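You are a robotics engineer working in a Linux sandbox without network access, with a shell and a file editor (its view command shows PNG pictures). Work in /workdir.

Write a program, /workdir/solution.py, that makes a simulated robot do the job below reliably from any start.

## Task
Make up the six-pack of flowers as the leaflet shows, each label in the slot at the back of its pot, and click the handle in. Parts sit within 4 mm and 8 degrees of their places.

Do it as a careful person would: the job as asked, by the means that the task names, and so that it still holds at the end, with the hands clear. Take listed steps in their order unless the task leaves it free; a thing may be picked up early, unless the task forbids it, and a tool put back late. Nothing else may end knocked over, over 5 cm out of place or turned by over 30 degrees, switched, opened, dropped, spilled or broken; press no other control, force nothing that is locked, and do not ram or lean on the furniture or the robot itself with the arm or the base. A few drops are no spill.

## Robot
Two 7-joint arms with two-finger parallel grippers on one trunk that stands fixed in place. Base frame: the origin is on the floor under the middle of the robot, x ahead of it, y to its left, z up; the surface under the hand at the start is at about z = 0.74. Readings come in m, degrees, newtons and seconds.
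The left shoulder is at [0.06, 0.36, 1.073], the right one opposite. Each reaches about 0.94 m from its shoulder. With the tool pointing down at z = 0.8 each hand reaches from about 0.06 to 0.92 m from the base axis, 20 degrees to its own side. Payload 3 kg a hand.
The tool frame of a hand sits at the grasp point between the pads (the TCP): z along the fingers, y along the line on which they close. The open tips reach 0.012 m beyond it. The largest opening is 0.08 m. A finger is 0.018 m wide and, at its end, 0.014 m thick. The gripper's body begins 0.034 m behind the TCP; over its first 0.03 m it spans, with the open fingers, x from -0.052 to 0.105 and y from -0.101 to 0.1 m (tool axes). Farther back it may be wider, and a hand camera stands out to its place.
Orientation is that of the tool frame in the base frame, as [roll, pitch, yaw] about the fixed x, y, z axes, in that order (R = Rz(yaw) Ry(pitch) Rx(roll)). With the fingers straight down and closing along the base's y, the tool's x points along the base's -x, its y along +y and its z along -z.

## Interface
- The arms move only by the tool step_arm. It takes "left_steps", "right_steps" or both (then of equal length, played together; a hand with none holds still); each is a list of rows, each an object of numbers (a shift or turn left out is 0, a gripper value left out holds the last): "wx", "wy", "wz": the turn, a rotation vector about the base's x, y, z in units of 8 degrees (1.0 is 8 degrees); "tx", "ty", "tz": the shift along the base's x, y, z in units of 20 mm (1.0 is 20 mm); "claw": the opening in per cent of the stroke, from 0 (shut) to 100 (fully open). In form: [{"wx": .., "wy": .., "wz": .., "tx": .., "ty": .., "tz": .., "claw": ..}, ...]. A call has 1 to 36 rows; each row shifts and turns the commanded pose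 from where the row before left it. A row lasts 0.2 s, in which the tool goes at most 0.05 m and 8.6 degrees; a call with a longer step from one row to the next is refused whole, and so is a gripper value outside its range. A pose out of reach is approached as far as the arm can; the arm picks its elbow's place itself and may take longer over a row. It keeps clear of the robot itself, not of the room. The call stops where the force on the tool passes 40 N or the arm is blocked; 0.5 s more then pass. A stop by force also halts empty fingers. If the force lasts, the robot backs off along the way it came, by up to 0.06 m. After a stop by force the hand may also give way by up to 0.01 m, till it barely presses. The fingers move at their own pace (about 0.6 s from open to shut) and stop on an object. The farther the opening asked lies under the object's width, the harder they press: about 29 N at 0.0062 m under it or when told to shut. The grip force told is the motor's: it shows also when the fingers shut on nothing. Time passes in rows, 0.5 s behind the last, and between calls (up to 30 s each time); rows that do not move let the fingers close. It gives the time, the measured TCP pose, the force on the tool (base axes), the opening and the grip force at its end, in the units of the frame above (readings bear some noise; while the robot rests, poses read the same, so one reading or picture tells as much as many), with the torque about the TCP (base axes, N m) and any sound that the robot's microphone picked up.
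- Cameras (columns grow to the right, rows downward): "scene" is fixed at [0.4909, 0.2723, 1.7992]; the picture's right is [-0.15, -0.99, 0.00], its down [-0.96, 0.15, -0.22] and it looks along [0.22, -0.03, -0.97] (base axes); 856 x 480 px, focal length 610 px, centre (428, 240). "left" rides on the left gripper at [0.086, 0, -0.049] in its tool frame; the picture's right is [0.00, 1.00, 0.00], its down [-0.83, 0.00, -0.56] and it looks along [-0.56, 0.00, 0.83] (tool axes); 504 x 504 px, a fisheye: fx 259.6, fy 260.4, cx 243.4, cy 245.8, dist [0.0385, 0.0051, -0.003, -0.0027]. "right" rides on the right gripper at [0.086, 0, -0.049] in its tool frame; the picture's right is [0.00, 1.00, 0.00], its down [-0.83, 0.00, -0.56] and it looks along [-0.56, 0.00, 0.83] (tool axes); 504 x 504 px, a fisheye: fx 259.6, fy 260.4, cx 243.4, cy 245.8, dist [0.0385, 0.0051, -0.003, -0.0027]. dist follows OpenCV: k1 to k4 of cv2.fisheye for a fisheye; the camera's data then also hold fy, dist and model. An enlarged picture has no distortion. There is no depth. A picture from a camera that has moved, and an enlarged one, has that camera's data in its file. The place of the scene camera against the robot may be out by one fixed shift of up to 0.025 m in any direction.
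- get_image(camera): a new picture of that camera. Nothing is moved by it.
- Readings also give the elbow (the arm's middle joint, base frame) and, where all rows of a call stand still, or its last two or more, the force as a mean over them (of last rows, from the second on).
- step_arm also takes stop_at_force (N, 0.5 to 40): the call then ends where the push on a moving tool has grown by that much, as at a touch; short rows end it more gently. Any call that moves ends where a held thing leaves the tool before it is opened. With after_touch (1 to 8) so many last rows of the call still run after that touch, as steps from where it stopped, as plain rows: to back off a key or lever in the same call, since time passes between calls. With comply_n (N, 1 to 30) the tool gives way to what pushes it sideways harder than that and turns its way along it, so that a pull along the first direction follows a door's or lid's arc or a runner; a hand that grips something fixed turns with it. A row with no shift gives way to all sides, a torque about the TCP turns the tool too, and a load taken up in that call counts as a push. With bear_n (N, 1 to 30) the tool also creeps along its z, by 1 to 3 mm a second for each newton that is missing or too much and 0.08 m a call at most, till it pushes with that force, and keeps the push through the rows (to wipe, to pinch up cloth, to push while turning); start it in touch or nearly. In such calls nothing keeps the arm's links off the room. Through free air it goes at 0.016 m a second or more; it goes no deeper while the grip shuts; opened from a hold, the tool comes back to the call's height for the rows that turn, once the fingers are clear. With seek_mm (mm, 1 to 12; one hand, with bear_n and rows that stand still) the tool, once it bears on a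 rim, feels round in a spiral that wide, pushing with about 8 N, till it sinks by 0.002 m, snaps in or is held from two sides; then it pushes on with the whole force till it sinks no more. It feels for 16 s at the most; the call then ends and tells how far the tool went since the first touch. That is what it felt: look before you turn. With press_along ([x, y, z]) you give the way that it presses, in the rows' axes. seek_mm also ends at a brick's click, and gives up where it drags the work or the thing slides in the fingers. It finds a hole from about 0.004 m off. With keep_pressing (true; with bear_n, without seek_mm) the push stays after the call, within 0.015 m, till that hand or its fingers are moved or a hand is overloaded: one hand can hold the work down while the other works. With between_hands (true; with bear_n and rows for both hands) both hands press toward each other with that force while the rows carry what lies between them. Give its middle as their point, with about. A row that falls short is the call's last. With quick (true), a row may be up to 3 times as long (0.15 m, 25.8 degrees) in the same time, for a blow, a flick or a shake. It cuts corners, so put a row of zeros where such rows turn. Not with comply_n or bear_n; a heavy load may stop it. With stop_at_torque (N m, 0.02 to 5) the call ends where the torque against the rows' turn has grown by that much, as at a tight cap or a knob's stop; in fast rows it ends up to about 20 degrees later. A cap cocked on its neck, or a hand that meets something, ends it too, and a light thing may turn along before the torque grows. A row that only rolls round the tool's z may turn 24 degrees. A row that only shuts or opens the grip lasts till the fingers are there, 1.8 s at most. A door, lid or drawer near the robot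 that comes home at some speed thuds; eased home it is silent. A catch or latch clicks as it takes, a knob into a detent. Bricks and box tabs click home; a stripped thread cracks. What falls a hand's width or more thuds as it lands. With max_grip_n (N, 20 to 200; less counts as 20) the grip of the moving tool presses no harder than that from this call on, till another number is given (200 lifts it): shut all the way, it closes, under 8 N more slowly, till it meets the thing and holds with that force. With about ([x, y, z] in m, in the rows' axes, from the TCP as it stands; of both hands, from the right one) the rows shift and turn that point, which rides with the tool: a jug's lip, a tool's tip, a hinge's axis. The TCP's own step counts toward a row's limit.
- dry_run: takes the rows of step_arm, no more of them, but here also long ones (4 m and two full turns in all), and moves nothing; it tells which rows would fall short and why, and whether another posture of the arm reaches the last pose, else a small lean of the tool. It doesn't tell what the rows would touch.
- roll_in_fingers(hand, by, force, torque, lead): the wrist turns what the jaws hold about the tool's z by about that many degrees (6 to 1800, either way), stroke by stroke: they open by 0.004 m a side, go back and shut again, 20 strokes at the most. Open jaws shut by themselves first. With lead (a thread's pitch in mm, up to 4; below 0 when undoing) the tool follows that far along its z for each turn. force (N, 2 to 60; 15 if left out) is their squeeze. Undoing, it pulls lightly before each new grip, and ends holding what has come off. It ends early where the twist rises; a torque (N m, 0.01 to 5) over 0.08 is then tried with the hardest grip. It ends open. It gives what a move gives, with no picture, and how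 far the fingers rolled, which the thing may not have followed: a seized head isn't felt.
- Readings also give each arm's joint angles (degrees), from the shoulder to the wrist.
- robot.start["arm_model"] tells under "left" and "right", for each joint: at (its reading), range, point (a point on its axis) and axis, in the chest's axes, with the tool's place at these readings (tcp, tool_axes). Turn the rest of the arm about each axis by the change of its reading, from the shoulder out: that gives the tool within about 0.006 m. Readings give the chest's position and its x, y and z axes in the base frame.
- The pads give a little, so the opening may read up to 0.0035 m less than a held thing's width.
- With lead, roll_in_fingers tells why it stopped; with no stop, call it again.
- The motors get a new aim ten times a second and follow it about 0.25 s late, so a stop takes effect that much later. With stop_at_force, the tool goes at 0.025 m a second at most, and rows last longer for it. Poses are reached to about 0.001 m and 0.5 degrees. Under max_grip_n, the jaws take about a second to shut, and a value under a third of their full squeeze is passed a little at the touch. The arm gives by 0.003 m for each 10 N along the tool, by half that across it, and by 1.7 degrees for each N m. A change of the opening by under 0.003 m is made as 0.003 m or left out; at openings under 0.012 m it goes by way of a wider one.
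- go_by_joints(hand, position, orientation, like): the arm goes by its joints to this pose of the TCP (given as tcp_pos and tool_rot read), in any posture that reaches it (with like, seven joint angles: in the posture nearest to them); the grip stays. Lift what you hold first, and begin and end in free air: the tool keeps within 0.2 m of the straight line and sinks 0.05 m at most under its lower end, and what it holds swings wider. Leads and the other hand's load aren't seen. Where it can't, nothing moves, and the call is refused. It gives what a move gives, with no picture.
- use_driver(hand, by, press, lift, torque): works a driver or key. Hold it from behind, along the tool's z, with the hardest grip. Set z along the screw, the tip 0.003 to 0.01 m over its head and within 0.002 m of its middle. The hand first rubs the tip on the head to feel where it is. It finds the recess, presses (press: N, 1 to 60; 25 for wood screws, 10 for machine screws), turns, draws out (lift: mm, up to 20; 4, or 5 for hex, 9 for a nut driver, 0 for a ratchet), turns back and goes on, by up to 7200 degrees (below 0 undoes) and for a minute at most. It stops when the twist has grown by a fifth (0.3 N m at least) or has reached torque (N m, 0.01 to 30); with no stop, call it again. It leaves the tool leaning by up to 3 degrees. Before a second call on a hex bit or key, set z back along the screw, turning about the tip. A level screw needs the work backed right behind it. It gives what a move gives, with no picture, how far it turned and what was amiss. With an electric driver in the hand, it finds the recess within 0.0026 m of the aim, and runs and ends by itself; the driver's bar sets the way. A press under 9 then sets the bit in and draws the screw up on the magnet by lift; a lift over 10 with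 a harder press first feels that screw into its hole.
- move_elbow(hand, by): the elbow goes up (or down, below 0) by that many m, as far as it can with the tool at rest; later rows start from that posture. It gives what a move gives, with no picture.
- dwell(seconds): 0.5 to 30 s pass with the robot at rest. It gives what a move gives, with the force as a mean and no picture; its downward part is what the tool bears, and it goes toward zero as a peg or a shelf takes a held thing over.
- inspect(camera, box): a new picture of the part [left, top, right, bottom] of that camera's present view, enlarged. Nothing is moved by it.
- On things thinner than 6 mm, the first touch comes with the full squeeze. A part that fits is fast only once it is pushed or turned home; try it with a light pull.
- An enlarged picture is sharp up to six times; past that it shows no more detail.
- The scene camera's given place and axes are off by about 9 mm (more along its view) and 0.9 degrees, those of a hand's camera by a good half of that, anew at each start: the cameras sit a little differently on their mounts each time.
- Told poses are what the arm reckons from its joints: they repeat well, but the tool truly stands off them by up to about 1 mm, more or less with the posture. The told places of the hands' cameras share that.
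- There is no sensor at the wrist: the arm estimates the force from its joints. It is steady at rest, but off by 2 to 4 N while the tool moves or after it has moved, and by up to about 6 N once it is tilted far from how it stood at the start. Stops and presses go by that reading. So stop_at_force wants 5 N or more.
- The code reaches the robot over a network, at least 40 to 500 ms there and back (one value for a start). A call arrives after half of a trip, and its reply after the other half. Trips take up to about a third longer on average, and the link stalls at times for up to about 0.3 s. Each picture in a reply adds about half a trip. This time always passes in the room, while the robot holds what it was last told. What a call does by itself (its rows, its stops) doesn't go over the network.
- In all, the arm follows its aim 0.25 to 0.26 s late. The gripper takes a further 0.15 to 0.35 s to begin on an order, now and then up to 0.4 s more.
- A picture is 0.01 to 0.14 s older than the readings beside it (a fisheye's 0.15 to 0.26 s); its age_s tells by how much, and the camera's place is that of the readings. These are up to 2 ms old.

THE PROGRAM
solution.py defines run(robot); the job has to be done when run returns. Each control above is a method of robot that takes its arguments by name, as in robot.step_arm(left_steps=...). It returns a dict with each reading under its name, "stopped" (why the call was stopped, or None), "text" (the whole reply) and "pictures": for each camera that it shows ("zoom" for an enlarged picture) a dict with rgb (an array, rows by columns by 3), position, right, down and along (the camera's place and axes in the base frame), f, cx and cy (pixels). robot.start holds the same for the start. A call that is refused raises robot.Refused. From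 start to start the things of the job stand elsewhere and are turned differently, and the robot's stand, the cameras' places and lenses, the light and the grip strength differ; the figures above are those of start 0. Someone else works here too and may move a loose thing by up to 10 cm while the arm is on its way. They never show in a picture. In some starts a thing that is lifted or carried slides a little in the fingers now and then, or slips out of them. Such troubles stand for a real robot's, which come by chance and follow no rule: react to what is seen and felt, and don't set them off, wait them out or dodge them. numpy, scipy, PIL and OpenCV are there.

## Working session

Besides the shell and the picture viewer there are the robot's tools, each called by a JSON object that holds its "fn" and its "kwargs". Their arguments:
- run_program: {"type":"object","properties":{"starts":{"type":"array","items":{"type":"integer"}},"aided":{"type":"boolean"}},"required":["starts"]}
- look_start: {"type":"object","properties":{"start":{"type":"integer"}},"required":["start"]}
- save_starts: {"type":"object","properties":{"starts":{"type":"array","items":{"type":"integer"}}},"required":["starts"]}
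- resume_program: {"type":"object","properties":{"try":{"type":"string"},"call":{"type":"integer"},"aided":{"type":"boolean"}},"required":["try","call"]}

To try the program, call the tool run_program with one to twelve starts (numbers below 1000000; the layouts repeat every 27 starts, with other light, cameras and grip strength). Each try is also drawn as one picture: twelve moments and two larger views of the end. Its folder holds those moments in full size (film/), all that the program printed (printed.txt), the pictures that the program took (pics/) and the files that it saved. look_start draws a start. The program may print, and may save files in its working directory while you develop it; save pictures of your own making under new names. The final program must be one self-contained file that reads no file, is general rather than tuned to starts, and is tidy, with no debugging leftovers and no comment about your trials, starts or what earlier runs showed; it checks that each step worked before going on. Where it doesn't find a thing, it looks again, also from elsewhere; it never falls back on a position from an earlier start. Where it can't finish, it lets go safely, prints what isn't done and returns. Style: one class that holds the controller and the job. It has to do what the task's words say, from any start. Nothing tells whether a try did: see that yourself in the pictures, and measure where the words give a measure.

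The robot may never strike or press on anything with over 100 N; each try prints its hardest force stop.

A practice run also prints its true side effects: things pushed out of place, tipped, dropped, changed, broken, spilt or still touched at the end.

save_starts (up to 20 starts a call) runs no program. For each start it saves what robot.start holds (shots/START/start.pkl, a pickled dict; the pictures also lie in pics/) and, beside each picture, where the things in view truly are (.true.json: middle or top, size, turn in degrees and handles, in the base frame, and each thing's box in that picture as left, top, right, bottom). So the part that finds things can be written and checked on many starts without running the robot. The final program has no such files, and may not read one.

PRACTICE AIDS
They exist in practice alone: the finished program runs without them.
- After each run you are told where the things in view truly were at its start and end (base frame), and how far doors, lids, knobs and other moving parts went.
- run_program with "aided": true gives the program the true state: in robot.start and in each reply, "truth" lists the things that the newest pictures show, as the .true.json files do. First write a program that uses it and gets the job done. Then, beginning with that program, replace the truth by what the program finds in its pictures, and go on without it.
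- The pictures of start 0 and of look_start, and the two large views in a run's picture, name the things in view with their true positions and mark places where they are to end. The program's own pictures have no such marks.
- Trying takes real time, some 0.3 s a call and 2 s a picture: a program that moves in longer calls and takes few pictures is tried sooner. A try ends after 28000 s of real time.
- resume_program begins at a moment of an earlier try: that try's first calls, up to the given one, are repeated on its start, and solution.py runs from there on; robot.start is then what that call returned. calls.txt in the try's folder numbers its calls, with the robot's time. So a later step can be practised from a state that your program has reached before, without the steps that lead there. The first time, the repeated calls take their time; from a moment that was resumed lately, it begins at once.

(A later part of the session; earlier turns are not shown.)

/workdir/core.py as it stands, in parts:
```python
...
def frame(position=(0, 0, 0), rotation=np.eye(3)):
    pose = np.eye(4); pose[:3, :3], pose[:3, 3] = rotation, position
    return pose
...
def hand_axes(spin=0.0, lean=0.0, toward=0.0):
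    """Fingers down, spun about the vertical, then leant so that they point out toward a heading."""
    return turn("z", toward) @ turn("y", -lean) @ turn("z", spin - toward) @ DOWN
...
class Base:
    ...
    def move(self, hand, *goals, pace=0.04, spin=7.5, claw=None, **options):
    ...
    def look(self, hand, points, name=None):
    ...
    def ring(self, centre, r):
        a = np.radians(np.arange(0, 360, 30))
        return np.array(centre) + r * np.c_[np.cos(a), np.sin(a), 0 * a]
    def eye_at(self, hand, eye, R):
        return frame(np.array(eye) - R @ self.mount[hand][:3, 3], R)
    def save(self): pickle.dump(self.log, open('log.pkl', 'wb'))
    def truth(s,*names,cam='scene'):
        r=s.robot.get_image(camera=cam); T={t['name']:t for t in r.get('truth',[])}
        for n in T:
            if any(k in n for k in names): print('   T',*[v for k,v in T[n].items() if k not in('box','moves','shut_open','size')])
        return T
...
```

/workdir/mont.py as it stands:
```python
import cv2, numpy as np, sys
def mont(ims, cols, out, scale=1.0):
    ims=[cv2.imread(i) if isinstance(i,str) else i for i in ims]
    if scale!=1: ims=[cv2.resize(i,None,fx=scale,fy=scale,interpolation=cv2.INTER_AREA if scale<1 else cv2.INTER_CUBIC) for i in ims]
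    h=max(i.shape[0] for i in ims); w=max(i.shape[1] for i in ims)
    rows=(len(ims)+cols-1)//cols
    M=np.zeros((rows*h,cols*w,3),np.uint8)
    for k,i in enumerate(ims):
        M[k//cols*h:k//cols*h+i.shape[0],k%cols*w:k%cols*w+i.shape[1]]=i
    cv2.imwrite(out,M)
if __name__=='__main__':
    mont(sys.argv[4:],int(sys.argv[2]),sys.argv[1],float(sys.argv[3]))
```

{"fn": "run_program", "kwargs": {"starts": [0], "aided": true}}

```text
start 0: the program ran to its end; ended at 99 s after 79 calls; force stops 0; side effects: pack handle is still touched; picture: runs/008_start0/film.png
truly, at the start (base frame, m): plant carrier middle [0.752, 0.229, 0.758], turned -102.0 degrees; pot deck middle [0.644, 0.507, 0.758], turned -98.0 degrees; red flower middle [0.888, -0.053, 0.768], turned -82.0 degrees; red label middle [0.623, -0.035, 0.78], turned -89.0 degrees; yellow flower middle [0.748, -0.205, 0.768], turned -131.0 degrees; yellow label middle [0.674, -0.089, 0.78], turned -89.0 degrees; purple flower middle [0.734, 0.041, 0.768], turned -96.0 degrees; purple label middle [0.672, 0.021, 0.78], turned -89.0 degrees; white flower middle [0.811, -0.073, 0.768], turned -88.0 degrees; white label middle [0.626, -0.09, 0.78], turned -89.0 degrees; orange flower middle [0.738, -0.099, 0.768], turned -90.0 degrees; orange label middle [0.624, 0.02, 0.78], turned -89.0 degrees; pink flower middle [0.837, 0.029, 0.768], turned -100.0 degrees; pink label middle [0.673, -0.034, 0.78], turned -89.0 degrees; carrier handle middle [0.825, 0.535, 0.819], turned -78.0 degrees; yellow flower leaves middle [0.746, -0.202, 0.822], turned to 0.0 degrees (shut 0.0, open 75.0)
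truly, at the end (base frame, m): plant carrier middle [0.752, 0.229, 0.758], turned -102.0 degrees; pot deck middle [0.644, 0.507, 0.758], turned -98.0 degrees; red flower middle [0.888, -0.053, 0.768], turned -82.0 degrees; red label middle [0.623, -0.035, 0.78], turned -89.0 degrees; yellow flower middle [0.745, -0.203, 0.768], turned -131.0 degrees; yellow label middle [0.674, -0.09, 0.78], turned -89.0 degrees; purple flower middle [0.734, 0.041, 0.768], turned -96.0 degrees; purple label middle [0.673, 0.02, 0.78], turned -89.0 degrees; white flower middle [0.811, -0.073, 0.768], turned -88.0 degrees; white label middle [0.626, -0.09, 0.78], turned -89.0 degrees; orange flower middle [0.738, -0.099, 0.768], turned -90.0 degrees; orange label middle [0.622, 0.019, 0.78], turned -89.0 degrees; pink flower middle [0.837, 0.029, 0.768], turned -100.0 degrees; pink label middle [0.674, -0.035, 0.78], turned -89.0 degrees; carrier handle middle [0.752, 0.23, 0.879], turned -102.0 degrees; purple flower leaves middle [0.73, 0.041, 0.821], turned to -0.0 degrees (shut 0.0, open 75.0)
truly, parts that move: yellow flower leaves turns from 0 (shut) to 75 (open) degrees: 0 at the start, -1.3 to 0.4 on the way, 0 at the end; purple flower leaves turns from 0 (shut) to 75 (open) degrees: -0 at the start, -0 to -0 on the way, -0 at the end
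, -0.205, 0.768] -131.0 0 [0.74, 0.796]
   T yellow flower leaves [0.746, -0.201, 0.822] [-0.8, 0.6, 0.0] [0.745, -0.203, 0.791] 0.4
off 0.024 tip z 0.8004
   T yellow flower [0.746, -0.204, 0.768] -131.0 1 [0.74, 0.797]
   T yellow flower leaves [0.743, -0.199, 0.822] [-0.8, 0.6, -0.01] [0.743, -0.201, 0.791] 0.3
  short right 15.6 stopped in row 17 (right hand): the force on the tool changed by as much as was asked; the commanded pose now lies on the row's line, as far along as the tool got [1.6, 0.1, -0.8]
off 0.02 tip z 0.8156
   T yellow flower [0.745, -0.203, 0.768] -131.0 0 [0.74, 0.796]
   T yellow flower leaves [0.744, -0.201, 0.822] [-0.8, 0.6, 0.0] [0.742, -0.2, 0.791] -1.3
  short right 16.5 stopped in row 17 (right hand): the force on the tool changed by as much as was asked; the commanded pose now lies on the row's line, as far along as the tool got [1.0, 0.0, 0.8]
off 0.0163 tip z 0.8165
   T yellow flower [0.745, -0.203, 0.768] -131.0 0 [0.74, 0.796]
   T yellow flower leaves [0.743, -0.199, 0.822] [-0.8, 0.6, 0.0] [0.742, -0.2, 0.791] 0.1
  short right 38.7 stopped in row 8 (right hand): the force on the tool changed by as much as was asked; the commanded pose now lies on the row's line, as far along as the tool got [1.8, 0.4, 0.6]
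off 0.012 tip z 0.8387
   T yellow flower [0.745, -0.203, 0.768] -131.0 0 [0.74, 0.796]
   T yellow flower leaves [0.744, -0.199, 0.822] [-0.8, 0.6, 0.0] [0.742, -0.2, 0.791] 0.1
  short right 40.5 stopped in row 9 (right hand): the force on the tool changed by as much as was asked; the commanded pose now lies on the row's line, as far along as the tool got [-0.1, 0.2, 1.4]
off 0.006 tip z 0.8405
   T yellow flower [0.745, -0.203, 0.768] -131.0 0 [0.74, 0.796]
   T yellow flower leaves [0.744, -0.199, 0.822] [-0.8, 0.6, 0.0] [0.742, -0.2, 0.791] 0.3
(0.0008, 29.3)
[-1.2, 0.2, -0.5]
   T orange label [0.66, 0.15, 0.863] -89.0 0 [0.828, 0.898]
  short left 38.2 None [0.3, 4.9, 19.6]
  short left 30.5 None [0.4, 4.8, 19.7]
  short left 30.5 None [0.5, 4.8, 19.7]
  short left 30.5 None [0.5, 4.7, 19.7]
  short left 30.5 None [0.5, 4.8, 19.7]
  short left 51.1 None [0.6, 4.8, 19.6]
(0.0097, 0.1)
   T orange label [0.622, 0.019, 0.78] -89.0 4 [0.745, 0.815]
  short left 10.3 None [0.2, -1.2, 0.2]
(0.0175, 29.2)
   T carrier handle [0.826, 0.535, 0.82] -78.0 1 [0.745, 0.894]
   T handle block [0.825, 0.535, 0.751] -78.0 0 [0.74, 0.763]
[-1.4, -0.9, -1.7]
   T carrier handle [0.752, 0.23, 0.879] -102.0 1 [0.804, 0.954]
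```

```bash
cd /workdir; R=runs/008_start0; grep -A2 "^off" $R/printed.txt | cut -c1-120; python3 mont.py v/a.png 5 0.75 $R/{a0,a1,a2,a3,a4,b0,b1,b2,b3,b4}.png
```

```text
off 0.028 tip z 0.7999
   T yellow flower [0.748, -0.205, 0.768] -131.0 0 [0.74, 0.796]
   T yellow flower leaves [0.746, -0.201, 0.822] [-0.8, 0.6, 0.0] [0.745, -0.203, 0.791] 0.4
off 0.024 tip z 0.8004
   T yellow flower [0.746, -0.204, 0.768] -131.0 1 [0.74, 0.797]
   T yellow flower leaves [0.743, -0.199, 0.822] [-0.8, 0.6, -0.01] [0.743, -0.201, 0.791] 0.3
--
off 0.02 tip z 0.8156
   T yellow flower [0.745, -0.203, 0.768] -131.0 0 [0.74, 0.796]
   T yellow flower leaves [0.744, -0.201, 0.822] [-0.8, 0.6, 0.0] [0.742, -0.2, 0.791] -1.3
--
off 0.0163 tip z 0.8165
   T yellow flower [0.745, -0.203, 0.768] -131.0 0 [0.74, 0.796]
   T yellow flower leaves [0.743, -0.199, 0.822] [-0.8, 0.6, 0.0] [0.742, -0.2, 0.791] 0.1
--
off 0.012 tip z 0.8387
   T yellow flower [0.745, -0.203, 0.768] -131.0 0 [0.74, 0.796]
   T yellow flower leaves [0.744, -0.199, 0.822] [-0.8, 0.6, 0.0] [0.742, -0.2, 0.791] 0.1
--
off 0.006 tip z 0.8405
   T yellow flower [0.745, -0.203, 0.768] -131.0 0 [0.74, 0.796]
   T yellow flower leaves [0.744, -0.199, 0.822] [-0.8, 0.6, 0.0] [0.742, -0.2, 0.791] 0.3
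```

View /workdir/v/a.png

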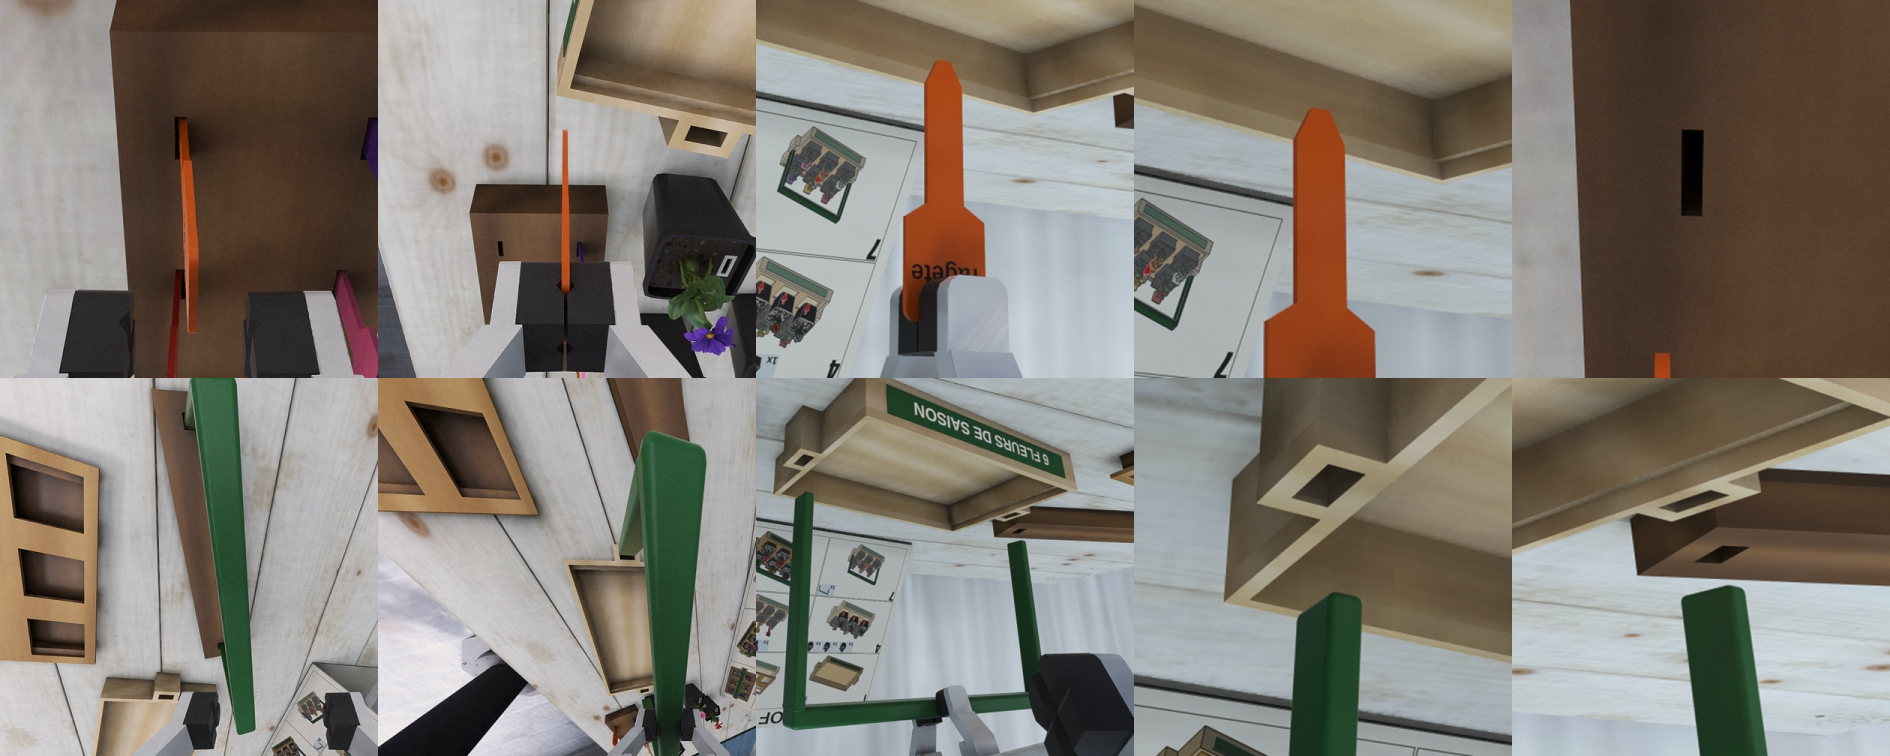

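```bash
cd /workdir; cat > ex.py <<'E'
def run(robot):
    b=Base(robot)
    def shot(h,eye,spin,lean,toward,P,r,name):
        b.move(h,b.eye_at(h,eye,hand_axes(spin,lean,toward)))
        b.look(h,b.ring(P,r),name)
    b.move('right',frame([0.5,-0.35,1.1],hand_axes(60)))
    shot('left',[0.62,0.36,1.2],0,0,0,[0.75,0.36,0.78],0.36,'sl')
    T={t['name']:t for t in robot.start['truth']}
    T.update(b.truth(cam='left'))
    C=np.array(T['plant carrier']['centre'])+[0,0,0.018]
    shot('left',C+[-0.12,0,0.24],0,0,0,C,0.15,'c0')
    shot('left',C+[-0.02,0.12,0.24],-90,0,0,C,0.15,'c1')
    shot('left',C+[0.04,0,0.28],-180,25,0,C,0.15,'c2')
    b.move('left',frame([0.5,0.5,1.1],hand_axes(-90)))
    shot('right',C+[-0.15,-0.14,0.28],45,0,0,C,0.15,'r0')
    shot('right',C+[0.0,-0.15,0.3],180,30,15,C,0.15,'r1')
    shot('right',[0.76,-0.08,1.17],180,30,0,[0.76,-0.06,0.79],0.26,'sr')
    T.update(b.truth('block',cam='right'))
    b.log.append(dict(name='truth',T=T))
    b.save()
E
cat core.py ex.py > solution.py
```

```text
(no output)
```

{"fn": "run_program", "kwargs": {"starts": [28,29,32,35,36,38,39,44,46,52], "aided": true}}

```text
start 28: the program ran to its end; ended at 27 s after 18 calls; force stops 0; side effects: none; picture: runs/009_start28/film.png
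truly, at the start (base frame, m): plant carrier middle [0.706, 0.217, 0.758], turned -82.0 degrees; pot deck middle [0.708, 0.502, 0.758], turned -102.0 degrees; red flower middle [0.901, -0.079, 0.768], turned -114.0 degrees; red label middle [0.576, -0.051, 0.78], turned -86.0 degrees; yellow flower middle [0.661, -0.204, 0.768], turned -113.0 degrees; yellow label middle [0.631, -0.102, 0.78], turned -86.0 degrees; purple flower middle [0.707, 0.017, 0.768], turned -76.0 degrees; purple label middle [0.623, 0.008, 0.78], turned -86.0 degrees; white flower middle [0.752, -0.173, 0.768], turned -95.0 degrees; white label middle [0.583, -0.105, 0.78], turned -86.0 degrees; orange flower middle [0.751, -0.092, 0.768], turned -90.0 degrees; orange label middle [0.575, 0.005, 0.78], turned -86.0 degrees; pink flower middle [0.886, 0.022, 0.768], turned -121.0 degrees; pink label middle [0.627, -0.047, 0.78], turned -86.0 degrees; carrier handle middle [0.891, 0.516, 0.819], turned -88.0 degrees; yellow flower leaves middle [0.658, -0.202, 0.822], turned to 0.0 degrees (shut 0.0, open 75.0)
truly, at the end (base frame, m): plant carrier middle [0.706, 0.217, 0.758], turned -82.0 degrees; pot deck middle [0.708, 0.502, 0.758], turned -102.0 degrees; red flower middle [0.901, -0.079, 0.768], turned -114.0 degrees; red label middle [0.576, -0.051, 0.78], turned -86.0 degrees; yellow flower middle [0.661, -0.204, 0.768], turned -113.0 degrees; yellow label middle [0.631, -0.102, 0.78], turned -86.0 degrees; purple flower middle [0.707, 0.017, 0.768], turned -76.0 degrees; purple label middle [0.623, 0.008, 0.78], turned -86.0 degrees; white flower middle [0.752, -0.173, 0.768], turned -95.0 degrees; white label middle [0.583, -0.105, 0.78], turned -86.0 degrees; orange flower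 middle [0.751, -0.092, 0.768], turned -90.0 degrees; orange label middle [0.575, 0.005, 0.78], turned -86.0 degrees; pink flower middle [0.886, 0.022, 0.768], turned -121.0 degrees; pink label middle [0.627, -0.047, 0.78], turned -86.0 degrees; carrier handle middle [0.891, 0.516, 0.819], turned -88.0 degrees; orange flower leaves middle [0.747, -0.093, 0.821], turned to -0.0 degrees (shut 0.0, open 75.0)
truly, parts that move: yellow flower leaves turns from 0 (shut) to 75 (open) degrees: 0 at the start, 0 to 0 on the way, 0 at the end; purple flower leaves turns from 0 (shut) to 75 (open) degrees: -0 at the start, -0 to -0 on the way, -0 at the end; orange flower leaves turns from 0 (shut) to 75 (open) degrees: -0 at the start, -0 to -0 on the way, -0 at the end

start 29: the program ran to its end; ended at 34 s after 18 calls; force stops 0; side effects: none; picture: runs/009_start29/film.png
truly, at the start (base frame, m): plant carrier middle [0.746, 0.202, 0.758], turned -88.0 degrees; pot deck middle [0.727, 0.504, 0.758], turned -96.0 degrees; red flower middle [0.859, -0.079, 0.768], turned -92.0 degrees; red label middle [0.611, -0.034, 0.78], turned -86.0 degrees; yellow flower middle [0.735, -0.18, 0.768], turned -106.0 degrees; yellow label middle [0.666, -0.085, 0.78], turned -86.0 degrees; purple flower middle [0.764, 0.005, 0.768], turned -73.0 degrees; purple label middle [0.658, 0.024, 0.78], turned -86.0 degrees; white flower middle [0.826, -0.167, 0.768], turned -114.0 degrees; white label middle [0.618, -0.089, 0.78], turned -86.0 degrees; orange flower middle [0.757, -0.073, 0.768], turned -96.0 degrees; orange label middle [0.61, 0.021, 0.78], turned -86.0 degrees; pink flower middle [0.879, -0.002, 0.768], turned -94.0 degrees; pink label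 middle [0.662, -0.031, 0.78], turned -86.0 degrees; carrier handle middle [0.877, 0.459, 0.819], turned -88.0 degrees; yellow flower leaves middle [0.733, -0.178, 0.822], turned to 0.0 degrees (shut 0.0, open 75.0)
truly, at the end (base frame, m): plant carrier middle [0.746, 0.202, 0.758], turned -88.0 degrees; pot deck middle [0.727, 0.504, 0.758], turned -96.0 degrees; red flower middle [0.859, -0.079, 0.768], turned -92.0 degrees; red label middle [0.611, -0.034, 0.78], turned -86.0 degrees; yellow flower middle [0.735, -0.18, 0.768], turned -106.0 degrees; yellow label middle [0.666, -0.085, 0.78], turned -86.0 degrees; purple flower middle [0.764, 0.005, 0.768], turned -73.0 degrees; purple label middle [0.658, 0.024, 0.78], turned -86.0 degrees; white flower middle [0.826, -0.167, 0.768], turned -114.0 degrees; white label middle [0.618, -0.089, 0.78], turned -86.0 degrees; orange flower middle [0.757, -0.073, 0.768], turned -96.0 degrees; orange label middle [0.61, 0.021, 0.78], turned -86.0 degrees; pink flower middle [0.879, -0.002, 0.768], turned -94.0 degrees; pink label middle [0.662, -0.031, 0.78], turned -86.0 degrees; carrier handle middle [0.877, 0.459, 0.819], turned -88.0 degrees; orange flower leaves middle [0.753, -0.074, 0.821], turned to -0.0 degrees (shut 0.0, open 75.0)
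truly, parts that move: yellow flower leaves turns from 0 (shut) to 75 (open) degrees: 0 at the start, 0 to 0 on the way, 0 at the end; purple flower leaves turns from 0 (shut) to 75 (open) degrees: -0 at the start, -0 to -0 on the way, -0 at the end; orange flower leaves turns from 0 (shut) to 75 (open) degrees: -0 at the start, -0 to -0 on the way, -0 at the end

start 32: the program ran to its end; ended at 31 s after 18 calls; force stops 0; side effects: none; picture: runs/009_start32/film.png
truly, at the start (base frame, m): plant carrier middle [0.758, 0.188, 0.758], turned -90.0 degrees; pot deck middle [0.687, 0.534, 0.758], turned -114.0 degrees; red flower middle [0.898, -0.043, 0.768], turned -66.0 degrees; red label middle [0.582, 0.009, 0.78], turned -89.0 degrees; yellow flower middle [0.747, -0.192, 0.768], turned -112.0 degrees; yellow label middle [0.633, -0.046, 0.78], turned -89.0 degrees; purple flower middle [0.713, 0.012, 0.768], turned -76.0 degrees; purple label middle [0.632, 0.064, 0.78], turned -89.0 degrees; white flower middle [0.849, -0.208, 0.768], turned -100.0 degrees; white label middle [0.585, -0.046, 0.78], turned -89.0 degrees; orange flower middle [0.753, -0.103, 0.768], turned -116.0 degrees; orange label middle [0.584, 0.064, 0.78], turned -89.0 degrees; pink flower middle [0.906, 0.148, 0.768], turned -126.0 degrees; pink label middle [0.632, 0.009, 0.78], turned -89.0 degrees; carrier handle middle [0.9, 0.499, 0.819], turned -95.0 degrees; yellow flower leaves middle [0.744, -0.189, 0.822], turned to 0.0 degrees (shut 0.0, open 75.0)
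truly, at the end (base frame, m): plant carrier middle [0.758, 0.188, 0.758], turned -90.0 degrees; pot deck middle [0.687, 0.534, 0.758], turned -114.0 degrees; red flower middle [0.898, -0.043, 0.768], turned -66.0 degrees; red label middle [0.582, 0.009, 0.78], turned -89.0 degrees; yellow flower middle [0.747, -0.192, 0.768], turned -112.0 degrees; yellow label middle [0.633, -0.046, 0.78], turned -89.0 degrees; purple flower middle [0.713, 0.012, 0.768], turned -76.0 degrees; purple label middle [0.632, 0.064, 0.78], turned -89.0 degrees; white flower middle [0.849, -0.208, 0.768], turned -100.0 degrees; white label middle [0.585, -0.046, 0.78], turned -89.0 degrees; orange flower middle [0.753, -0.103, 0.768], turned -116.0 degrees; orange label middle [0.584, 0.064, 0.78], turned -89.0 degrees; pink flower middle [0.906, 0.148, 0.768], turned -126.0 degrees; pink label middle [0.632, 0.009, 0.78], turned -89.0 degrees; carrier handle middle [0.9, 0.499, 0.819], turned -95.0 degrees; orange flower leaves middle [0.749, -0.102, 0.821], turned to -0.0 degrees (shut 0.0, open 75.0)
truly, parts that move: yellow flower leaves turns from 0 (shut) to 75 (open) degrees: 0 at the start, 0 to 0 on the way, 0 at the end; purple flower leaves turns from 0 (shut) to 75 (open) degrees: -0 at the start, -0 to -0 on the way, -0 at the end; pink flower leaves turns from 0 (shut) to 75 (open) degrees: -0 at the start, -0 to -0 on the way, -0 at the end; orange flower leaves turns from 0 (shut) to 75 (open) degrees: -0 at the start, -0 to -0 on the way, -0 at the end

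start 35: the program ran to its end; ended at 27 s after 18 calls; force stops 0; side effects: none; picture: runs/009_start35/film.png
truly, at the start (base frame, m): plant carrier middle [0.746, 0.193, 0.758], turned -87.0 degrees; pot deck middle [0.671, 0.544, 0.758], turned -105.0 degrees; red flower middle [0.907, -0.08, 0.768], turned -81.0 degrees; red label middle [0.601, -0.063, 0.78], turned -85.0 degrees; yellow flower middle [0.708, -0.206, 0.768], turned -79.0 degrees; yellow label middle [0.657, -0.113, 0.78], turned -85.0 degrees; purple flower middle [0.721, 0.015, 0.768], turned -85.0 degrees; purple label middle [0.647, -0.003, 0.78], turned -85.0 degrees; white flower middle [0.792, -0.204, 0.768], turned -75.0 degrees; white label middle [0.609, -0.117, 0.78], turned -85.0 degrees; orange flower middle [0.758, -0.072, 0.768], turned -74.0 degrees; orange label middle [0.599, -0.008, 0.78], turned -85.0 degrees; pink flower middle [0.88, 0.012, 0.768], turned -103.0 degrees; pink label middle [0.652, -0.058, 0.78], turned -85.0 degrees; carrier handle middle [0.904, 0.406, 0.819], turned -89.0 degrees; yellow flower leaves middle [0.704, -0.205, 0.822], turned to 0.0 degrees (shut 0.0, open 75.0)
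truly, at the end (base frame, m): plant carrier middle [0.746, 0.193, 0.758], turned -87.0 degrees; pot deck middle [0.671, 0.544, 0.758], turned -105.0 degrees; red flower middle [0.907, -0.08, 0.768], turned -81.0 degrees; red label middle [0.601, -0.063, 0.78], turned -85.0 degrees; yellow flower middle [0.708, -0.206, 0.768], turned -79.0 degrees; yellow label middle [0.657, -0.113, 0.78], turned -85.0 degrees; purple flower middle [0.721, 0.015, 0.768], turned -85.0 degrees; purple label middle [0.647, -0.003, 0.78], turned -85.0 degrees; white flower middle [0.792, -0.204, 0.768], turned -75.0 degrees; white label middle [0.609, -0.117, 0.78], turned -85.0 degrees; orange flower middle [0.758, -0.072, 0.768], turned -74.0 degrees; orange label middle [0.599, -0.008, 0.78], turned -85.0 degrees; pink flower middle [0.88, 0.012, 0.768], turned -103.0 degrees; pink label middle [0.652, -0.058, 0.78], turned -85.0 degrees; carrier handle middle [0.904, 0.406, 0.819], turned -89.0 degrees; orange flower leaves middle [0.754, -0.074, 0.821], turned to -0.0 degrees (shut 0.0, open 75.0)
truly, parts that move: yellow flower leaves turns from 0 (shut) to 75 (open) degrees: 0 at the start, 0 to 0 on the way, 0 at the end; purple flower leaves turns from 0 (shut) to 75 (open) degrees: -0 at the start, -0 to -0 on the way, -0 at the end; orange flower leaves turns from 0 (shut) to 75 (open) degrees: -0 at the start, -0 to -0 on the way, -0 at the end

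start 36: the program ran to its end; ended at 33 s after 18 calls; force stops 0; side effects: none; picture: runs/009_start36/film.png
truly, at the start (base frame, m): plant carrier middle [0.779, 0.223, 0.758], turned -96.0 degrees; pot deck middle [0.667, 0.496, 0.758], turned -100.0 degrees; red flower middle [0.847, -0.079, 0.768], turned -87.0 degrees; red label middle [0.605, -0.082, 0.78], turned -108.0 degrees; yellow flower middle [0.745, -0.173, 0.768], turned -106.0 degrees; yellow label middle [0.636, -0.151, 0.78], turned -108.0 degrees; purple flower middle [0.631, 0.113, 0.768], turned -58.0 degrees; purple label middle [0.671, -0.046, 0.78], turned -108.0 degrees; white flower middle [0.885, -0.162, 0.768], turned -78.0 degrees; white label middle [0.591, -0.135, 0.78], turned -108.0 degrees; orange flower middle [0.757, -0.08, 0.768], turned -83.0 degrees; orange label middle [0.625, -0.031, 0.78], turned -108.0 degrees; pink flower middle [0.824, -0.001, 0.768], turned -86.0 degrees; pink label middle [0.653, -0.098, 0.78], turned -108.0 degrees; carrier handle middle [0.83, 0.54, 0.819], turned -82.0 degrees; yellow flower leaves middle [0.742, -0.17, 0.822], turned to 0.0 degrees (shut 0.0, open 75.0)
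truly, at the end (base frame, m): plant carrier middle [0.779, 0.223, 0.758], turned -96.0 degrees; pot deck middle [0.667, 0.496, 0.758], turned -100.0 degrees; red flower middle [0.847, -0.079, 0.768], turned -87.0 degrees; red label middle [0.605, -0.082, 0.78], turned -108.0 degrees; yellow flower middle [0.745, -0.173, 0.768], turned -106.0 degrees; yellow label middle [0.636, -0.151, 0.78], turned -108.0 degrees; purple flower middle [0.631, 0.113, 0.768], turned -58.0 degrees; purple label middle [0.671, -0.046, 0.78], turned -108.0 degrees; white flower middle [0.885, -0.162, 0.768], turned -78.0 degrees; white label middle [0.591, -0.135, 0.78], turned -108.0 degrees; orange flower middle [0.757, -0.08, 0.768], turned -83.0 degrees; orange label middle [0.625, -0.031, 0.78], turned -108.0 degrees; pink flower middle [0.824, -0.001, 0.768], turned -86.0 degrees; pink label middle [0.653, -0.098, 0.78], turned -108.0 degrees; carrier handle middle [0.83, 0.54, 0.819], turned -82.0 degrees; orange flower leaves middle [0.753, -0.082, 0.821], turned to -0.0 degrees (shut 0.0, open 75.0)
truly, parts that move: yellow flower leaves turns from 0 (shut) to 75 (open) degrees: 0 at the start, 0 to 0 on the way, 0 at the end; purple flower leaves turns from 0 (shut) to 75 (open) degrees: -0 at the start, -0 to -0 on the way, -0 at the end; orange flower leaves turns from 0 (shut) to 75 (open) degrees: -0 at the start, -0 to -0 on the way, -0 at the end
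  short right 13.2 None [-0.4, -0.3, -0.8]

start 38: the program ran to its end; ended at 32 s after 18 calls; force stops 0; side effects: none; picture: runs/009_start38/film.png
truly, at the start (base frame, m): plant carrier middle [0.795, 0.22, 0.758], turned -79.0 degrees; pot deck middle [0.632, 0.532, 0.758], turned -79.0 degrees; red flower middle [0.802, -0.071, 0.768], turned -60.0 degrees; red label middle [0.588, 0.03, 0.78], turned -90.0 degrees; yellow flower middle [0.678, -0.198, 0.768], turned -109.0 degrees; yellow label middle [0.638, -0.024, 0.78], turned -90.0 degrees; purple flower middle [0.717, -0.037, 0.768], turned -103.0 degrees; purple label middle [0.638, 0.086, 0.78], turned -90.0 degrees; white flower middle [0.9, -0.196, 0.768], turned -61.0 degrees; white label middle [0.59, -0.025, 0.78], turned -90.0 degrees; orange flower middle [0.714, -0.118, 0.768], turned -88.0 degrees; orange label middle [0.59, 0.085, 0.78], turned -90.0 degrees; pink flower middle [0.84, 0.018, 0.768], turned -72.0 degrees; pink label middle [0.638, 0.031, 0.78], turned -90.0 degrees; carrier handle middle [0.845, 0.532, 0.819], turned -81.0 degrees; yellow flower leaves middle [0.675, -0.196, 0.822], turned to 0.0 degrees (shut 0.0, open 75.0)
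truly, at the end (base frame, m): plant carrier middle [0.795, 0.22, 0.758], turned -79.0 degrees; pot deck middle [0.632, 0.532, 0.758], turned -79.0 degrees; red flower middle [0.802, -0.071, 0.768], turned -60.0 degrees; red label middle [0.588, 0.03, 0.78], turned -90.0 degrees; yellow flower middle [0.678, -0.198, 0.768], turned -109.0 degrees; yellow label middle [0.638, -0.024, 0.78], turned -90.0 degrees; purple flower middle [0.717, -0.037, 0.768], turned -103.0 degrees; purple label middle [0.638, 0.086, 0.78], turned -90.0 degrees; white flower middle [0.9, -0.196, 0.768], turned -61.0 degrees; white label middle [0.59, -0.025, 0.78], turned -90.0 degrees; orange flower middle [0.714, -0.118, 0.768], turned -88.0 degrees; orange label middle [0.59, 0.085, 0.78], turned -90.0 degrees; pink flower middle [0.84, 0.018, 0.768], turned -72.0 degrees; pink label middle [0.638, 0.031, 0.78], turned -90.0 degrees; carrier handle middle [0.845, 0.532, 0.819], turned -81.0 degrees; orange flower leaves middle [0.71, -0.12, 0.821], turned to -0.0 degrees (shut 0.0, open 75.0)
truly, parts that move: yellow flower leaves turns from 0 (shut) to 75 (open) degrees: 0 at the start, 0 to 0 on the way, 0 at the end; pink flower leaves turns from 0 (shut) to 75 (open) degrees: -0 at the start, -0 to -0 on the way, -0 at the end; purple flower leaves turns from 0 (shut) to 75 (open) degrees: -0 at the start, -0 to -0 on the way, -0 at the end; orange flower leaves turns from 0 (shut) to 75 (open) degrees: -0 at the start, -0 to -0 on the way, -0 at the end
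  short right 27.7 None [0.5, -0.1, 0.6]

start 39: the program ran to its end; ended at 27 s after 18 calls; force stops 0; side effects: none; picture: runs/009_start39/film.png
truly, at the start (base frame, m): plant carrier middle [0.73, 0.21, 0.758], turned -93.0 degrees; pot deck middle [0.637, 0.529, 0.758], turned -100.0 degrees; red flower middle [0.838, -0.087, 0.768], turned -107.0 degrees; red label middle [0.588, -0.037, 0.78], turned -103.0 degrees; yellow flower middle [0.732, -0.165, 0.768], turned -93.0 degrees; yellow label middle [0.625, -0.102, 0.78], turned -103.0 degrees; purple flower middle [0.763, 0.011, 0.768], turned -91.0 degrees; purple label middle [0.65, 0.005, 0.78], turned -103.0 degrees; white flower middle [0.928, -0.121, 0.768], turned -101.0 degrees; white label middle [0.579, -0.091, 0.78], turned -103.0 degrees; orange flower middle [0.759, -0.07, 0.768], turned -103.0 degrees; orange label middle [0.603, 0.016, 0.78], turned -103.0 degrees; pink flower middle [0.843, -0.002, 0.768], turned -99.0 degrees; pink label middle [0.638, -0.048, 0.78], turned -103.0 degrees; carrier handle middle [0.842, 0.506, 0.819], turned -88.0 degrees; deck rest middle [0.637, 0.529, 0.748], turned -100.0 degrees
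truly, at the end (base frame, m): plant carrier middle [0.73, 0.21, 0.758], turned -93.0 degrees; pot deck middle [0.637, 0.529, 0.758], turned -100.0 degrees; red flower middle [0.838, -0.087, 0.768], turned -107.0 degrees; red label middle [0.588, -0.037, 0.78], turned -103.0 degrees; yellow flower middle [0.732, -0.165, 0.768], turned -93.0 degrees; yellow label middle [0.625, -0.102, 0.78], turned -103.0 degrees; purple flower middle [0.763, 0.011, 0.768], turned -91.0 degrees; purple label middle [0.65, 0.005, 0.78], turned -103.0 degrees; white flower middle [0.928, -0.121, 0.768], turned -101.0 degrees; white label middle [0.579, -0.091, 0.78], turned -103.0 degrees; orange flower middle [0.759, -0.07, 0.768], turned -103.0 degrees; orange label middle [0.603, 0.016, 0.78], turned -103.0 degrees; pink flower middle [0.843, -0.002, 0.768], turned -99.0 degrees; pink label middle [0.638, -0.048, 0.78], turned -103.0 degrees; carrier handle middle [0.842, 0.506, 0.819], turned -88.0 degrees; orange flower leaves middle [0.755, -0.07, 0.821], turned to -0.0 degrees (shut 0.0, open 75.0)
truly, parts that move: yellow flower leaves turns from 0 (shut) to 75 (open) degrees: 0 at the start, 0 to 0 on the way, 0 at the end; purple flower leaves turns from 0 (shut) to 75 (open) degrees: -0 at the start, -0 to -0 on the way, -0 at the end; orange flower leaves turns from 0 (shut) to 75 (open) degrees: -0 at the start, -0 to -0 on the way, -0 at the end

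start 44: the program ran to its end; ended at 28 s after 18 calls; force stops 0; side effects: none; picture: runs/009_start44/film.png
truly, at the start (base frame, m): plant carrier middle [0.764, 0.21, 0.758], turned -84.0 degrees; pot deck middle [0.658, 0.492, 0.758], turned -88.0 degrees; red flower middle [0.87, -0.069, 0.768], turned -66.0 degrees; red label middle [0.611, -0.104, 0.78], turned -106.0 degrees; yellow flower middle [0.749, -0.206, 0.768], turned -121.0 degrees; yellow label middle [0.645, -0.171, 0.78], turned -106.0 degrees; purple flower middle [0.758, -0.004, 0.768], turned -76.0 degrees; purple label middle [0.675, -0.065, 0.78], turned -106.0 degrees; white flower middle [0.882, -0.187, 0.768], turned -80.0 degrees; white label middle [0.598, -0.158, 0.78], turned -106.0 degrees; orange flower middle [0.624, 0.039, 0.768], turned -58.0 degrees; orange label middle [0.629, -0.052, 0.78], turned -106.0 degrees; pink flower middle [0.855, 0.018, 0.768], turned -91.0 degrees; pink label middle [0.66, -0.118, 0.78], turned -106.0 degrees; carrier handle middle [0.84, 0.51, 0.819], turned -99.0 degrees; yellow flower leaves middle [0.747, -0.203, 0.822], turned to 0.0 degrees (shut 0.0, open 75.0)
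truly, at the end (base frame, m): plant carrier middle [0.764, 0.21, 0.758], turned -84.0 degrees; pot deck middle [0.658, 0.492, 0.758], turned -88.0 degrees; red flower middle [0.87, -0.069, 0.768], turned -66.0 degrees; red label middle [0.611, -0.104, 0.78], turned -106.0 degrees; yellow flower middle [0.749, -0.206, 0.768], turned -121.0 degrees; yellow label middle [0.645, -0.171, 0.78], turned -106.0 degrees; purple flower middle [0.758, -0.004, 0.768], turned -76.0 degrees; purple label middle [0.675, -0.065, 0.78], turned -106.0 degrees; white flower middle [0.882, -0.187, 0.768], turned -80.0 degrees; white label middle [0.598, -0.158, 0.78], turned -106.0 degrees; orange flower middle [0.624, 0.039, 0.768], turned -58.0 degrees; orange label middle [0.629, -0.052, 0.78], turned -106.0 degrees; pink flower middle [0.855, 0.018, 0.768], turned -91.0 degrees; pink label middle [0.66, -0.118, 0.78], turned -106.0 degrees; carrier handle middle [0.84, 0.51, 0.819], turned -99.0 degrees; purple flower leaves middle [0.754, -0.005, 0.821], turned to -0.0 degrees (shut 0.0, open 75.0)
truly, parts that move: yellow flower leaves turns from 0 (shut) to 75 (open) degrees: 0 at the start, 0 to 0 on the way, 0 at the end; orange flower leaves turns from 0 (shut) to 75 (open) degrees: -0 at the start, -0 to -0 on the way, -0 at the end; purple flower leaves turns from 0 (shut) to 75 (open) degrees: -0 at the start, -0 to -0 on the way, -0 at the end

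start 46: the program ran to its end; ended at 29 s after 18 calls; force stops 0; side effects: none; picture: runs/009_start46/film.png
truly, at the start (base frame, m): plant carrier middle [0.716, 0.229, 0.758], turned -106.0 degrees; pot deck middle [0.639, 0.501, 0.758], turned -95.0 degrees; red flower middle [0.758, -0.093, 0.768], turned -75.0 degrees; red label middle [0.606, -0.127, 0.78], turned -76.0 degrees; yellow flower middle [0.734, -0.201, 0.768], turned -93.0 degrees; yellow label middle [0.669, -0.168, 0.78], turned -76.0 degrees; purple flower middle [0.746, 0.033, 0.768], turned -100.0 degrees; purple label middle [0.642, -0.061, 0.78], turned -76.0 degrees; white flower middle [0.813, -0.217, 0.768], turned -82.0 degrees; white label middle [0.623, -0.18, 0.78], turned -76.0 degrees; orange flower middle [0.626, 0.034, 0.768], turned -128.0 degrees; orange label middle [0.595, -0.073, 0.78], turned -76.0 degrees; pink flower middle [0.825, 0.01, 0.768], turned -82.0 degrees; pink label middle [0.655, -0.114, 0.78], turned -76.0 degrees; carrier handle middle [0.836, 0.539, 0.819], turned -91.0 degrees; yellow flower leaves middle [0.731, -0.2, 0.822], turned to 0.0 degrees (shut 0.0, open 75.0)
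truly, at the end (base frame, m): plant carrier middle [0.716, 0.229, 0.758], turned -106.0 degrees; pot deck middle [0.639, 0.501, 0.758], turned -95.0 degrees; red flower middle [0.758, -0.093, 0.768], turned -75.0 degrees; red label middle [0.606, -0.127, 0.78], turned -76.0 degrees; yellow flower middle [0.734, -0.201, 0.768], turned -93.0 degrees; yellow label middle [0.669, -0.168, 0.78], turned -76.0 degrees; purple flower middle [0.746, 0.033, 0.768], turned -100.0 degrees; purple label middle [0.642, -0.061, 0.78], turned -76.0 degrees; white flower middle [0.813, -0.217, 0.768], turned -82.0 degrees; white label middle [0.623, -0.18, 0.78], turned -76.0 degrees; orange flower middle [0.626, 0.034, 0.768], turned -128.0 degrees; orange label middle [0.595, -0.073, 0.78], turned -76.0 degrees; pink flower middle [0.825, 0.01, 0.768], turned -82.0 degrees; pink label middle [0.655, -0.114, 0.78], turned -76.0 degrees; carrier handle middle [0.836, 0.539, 0.819], turned -91.0 degrees; red flower leaves middle [0.754, -0.094, 0.823], turned to 0.0 degrees (shut 0.0, open 75.0)
truly, parts that move: yellow flower leaves turns from 0 (shut) to 75 (open) degrees: 0 at the start, 0 to 0 on the way, 0 at the end; orange flower leaves turns from 0 (shut) to 75 (open) degrees: -0 at the start, -0 to -0 on the way, -0 at the end; purple flower leaves turns from 0 (shut) to 75 (open) degrees: -0 at the start, -0 to -0 on the way, -0 at the end; red flower leaves turns from 0 (shut) to 75 (open) degrees: 0 at the start, 0 to 0 on the way, 0 at the end

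start 52: the program ran to its end; ended at 28 s after 18 calls; force stops 0; side effects: none; picture: runs/009_start52/film.png
truly, at the start (base frame, m): plant carrier middle [0.779, 0.208, 0.758], turned -90.0 degrees; pot deck middle [0.67, 0.523, 0.758], turned -118.0 degrees; red flower middle [0.844, -0.078, 0.768], turned -99.0 degrees; red label middle [0.604, -0.079, 0.78], turned -83.0 degrees; yellow flower middle [0.744, -0.197, 0.768], turned -105.0 degrees; yellow label middle [0.661, -0.127, 0.78], turned -83.0 degrees; purple flower middle [0.746, -0.039, 0.768], turned -112.0 degrees; purple label middle [0.648, -0.018, 0.78], turned -83.0 degrees; white flower middle [0.837, -0.172, 0.768], turned -64.0 degrees; white label middle [0.613, -0.133, 0.78], turned -83.0 degrees; orange flower middle [0.75, -0.116, 0.768], turned -94.0 degrees; orange label middle [0.6, -0.024, 0.78], turned -83.0 degrees; pink flower middle [0.859, 0.008, 0.768], turned -115.0 degrees; pink label middle [0.654, -0.072, 0.78], turned -83.0 degrees; carrier handle middle [0.906, 0.495, 0.819], turned -89.0 degrees; yellow flower leaves middle [0.742, -0.195, 0.822], turned to 0.0 degrees (shut 0.0, open 75.0)
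truly, at the end (base frame, m): plant carrier middle [0.779, 0.208, 0.758], turned -90.0 degrees; pot deck middle [0.67, 0.523, 0.758], turned -118.0 degrees; red flower middle [0.844, -0.078, 0.768], turned -99.0 degrees; red label middle [0.604, -0.079, 0.78], turned -83.0 degrees; yellow flower middle [0.744, -0.197, 0.768], turned -105.0 degrees; yellow label middle [0.661, -0.127, 0.78], turned -83.0 degrees; purple flower middle [0.746, -0.039, 0.768], turned -112.0 degrees; purple label middle [0.648, -0.018, 0.78], turned -83.0 degrees; white flower middle [0.837, -0.172, 0.768], turned -64.0 degrees; white label middle [0.613, -0.133, 0.78], turned -83.0 degrees; orange flower middle [0.75, -0.116, 0.768], turned -94.0 degrees; orange label middle [0.6, -0.024, 0.78], turned -83.0 degrees; pink flower middle [0.859, 0.008, 0.768], turned -115.0 degrees; pink label middle [0.654, -0.072, 0.78], turned -83.0 degrees; carrier handle middle [0.906, 0.495, 0.819], turned -89.0 degrees; purple flower leaves middle [0.742, -0.037, 0.821], turned to -0.0 degrees (shut 0.0, open 75.0)
truly, parts that move: yellow flower leaves turns from 0 (shut) to 75 (open) degrees: 0 at the start, 0 to 0 on the way, 0 at the end; pink flower leaves turns from 0 (shut) to 75 (open) degrees: -0 at the start, -0 to -0 on the way, -0 at the end; purple flower leaves turns from 0 (shut) to 75 (open) degrees: -0 at the start, -0 to -0 on the way, -0 at the end
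  short right 3.3 None [-0.5, -0.4, 1.3]
```

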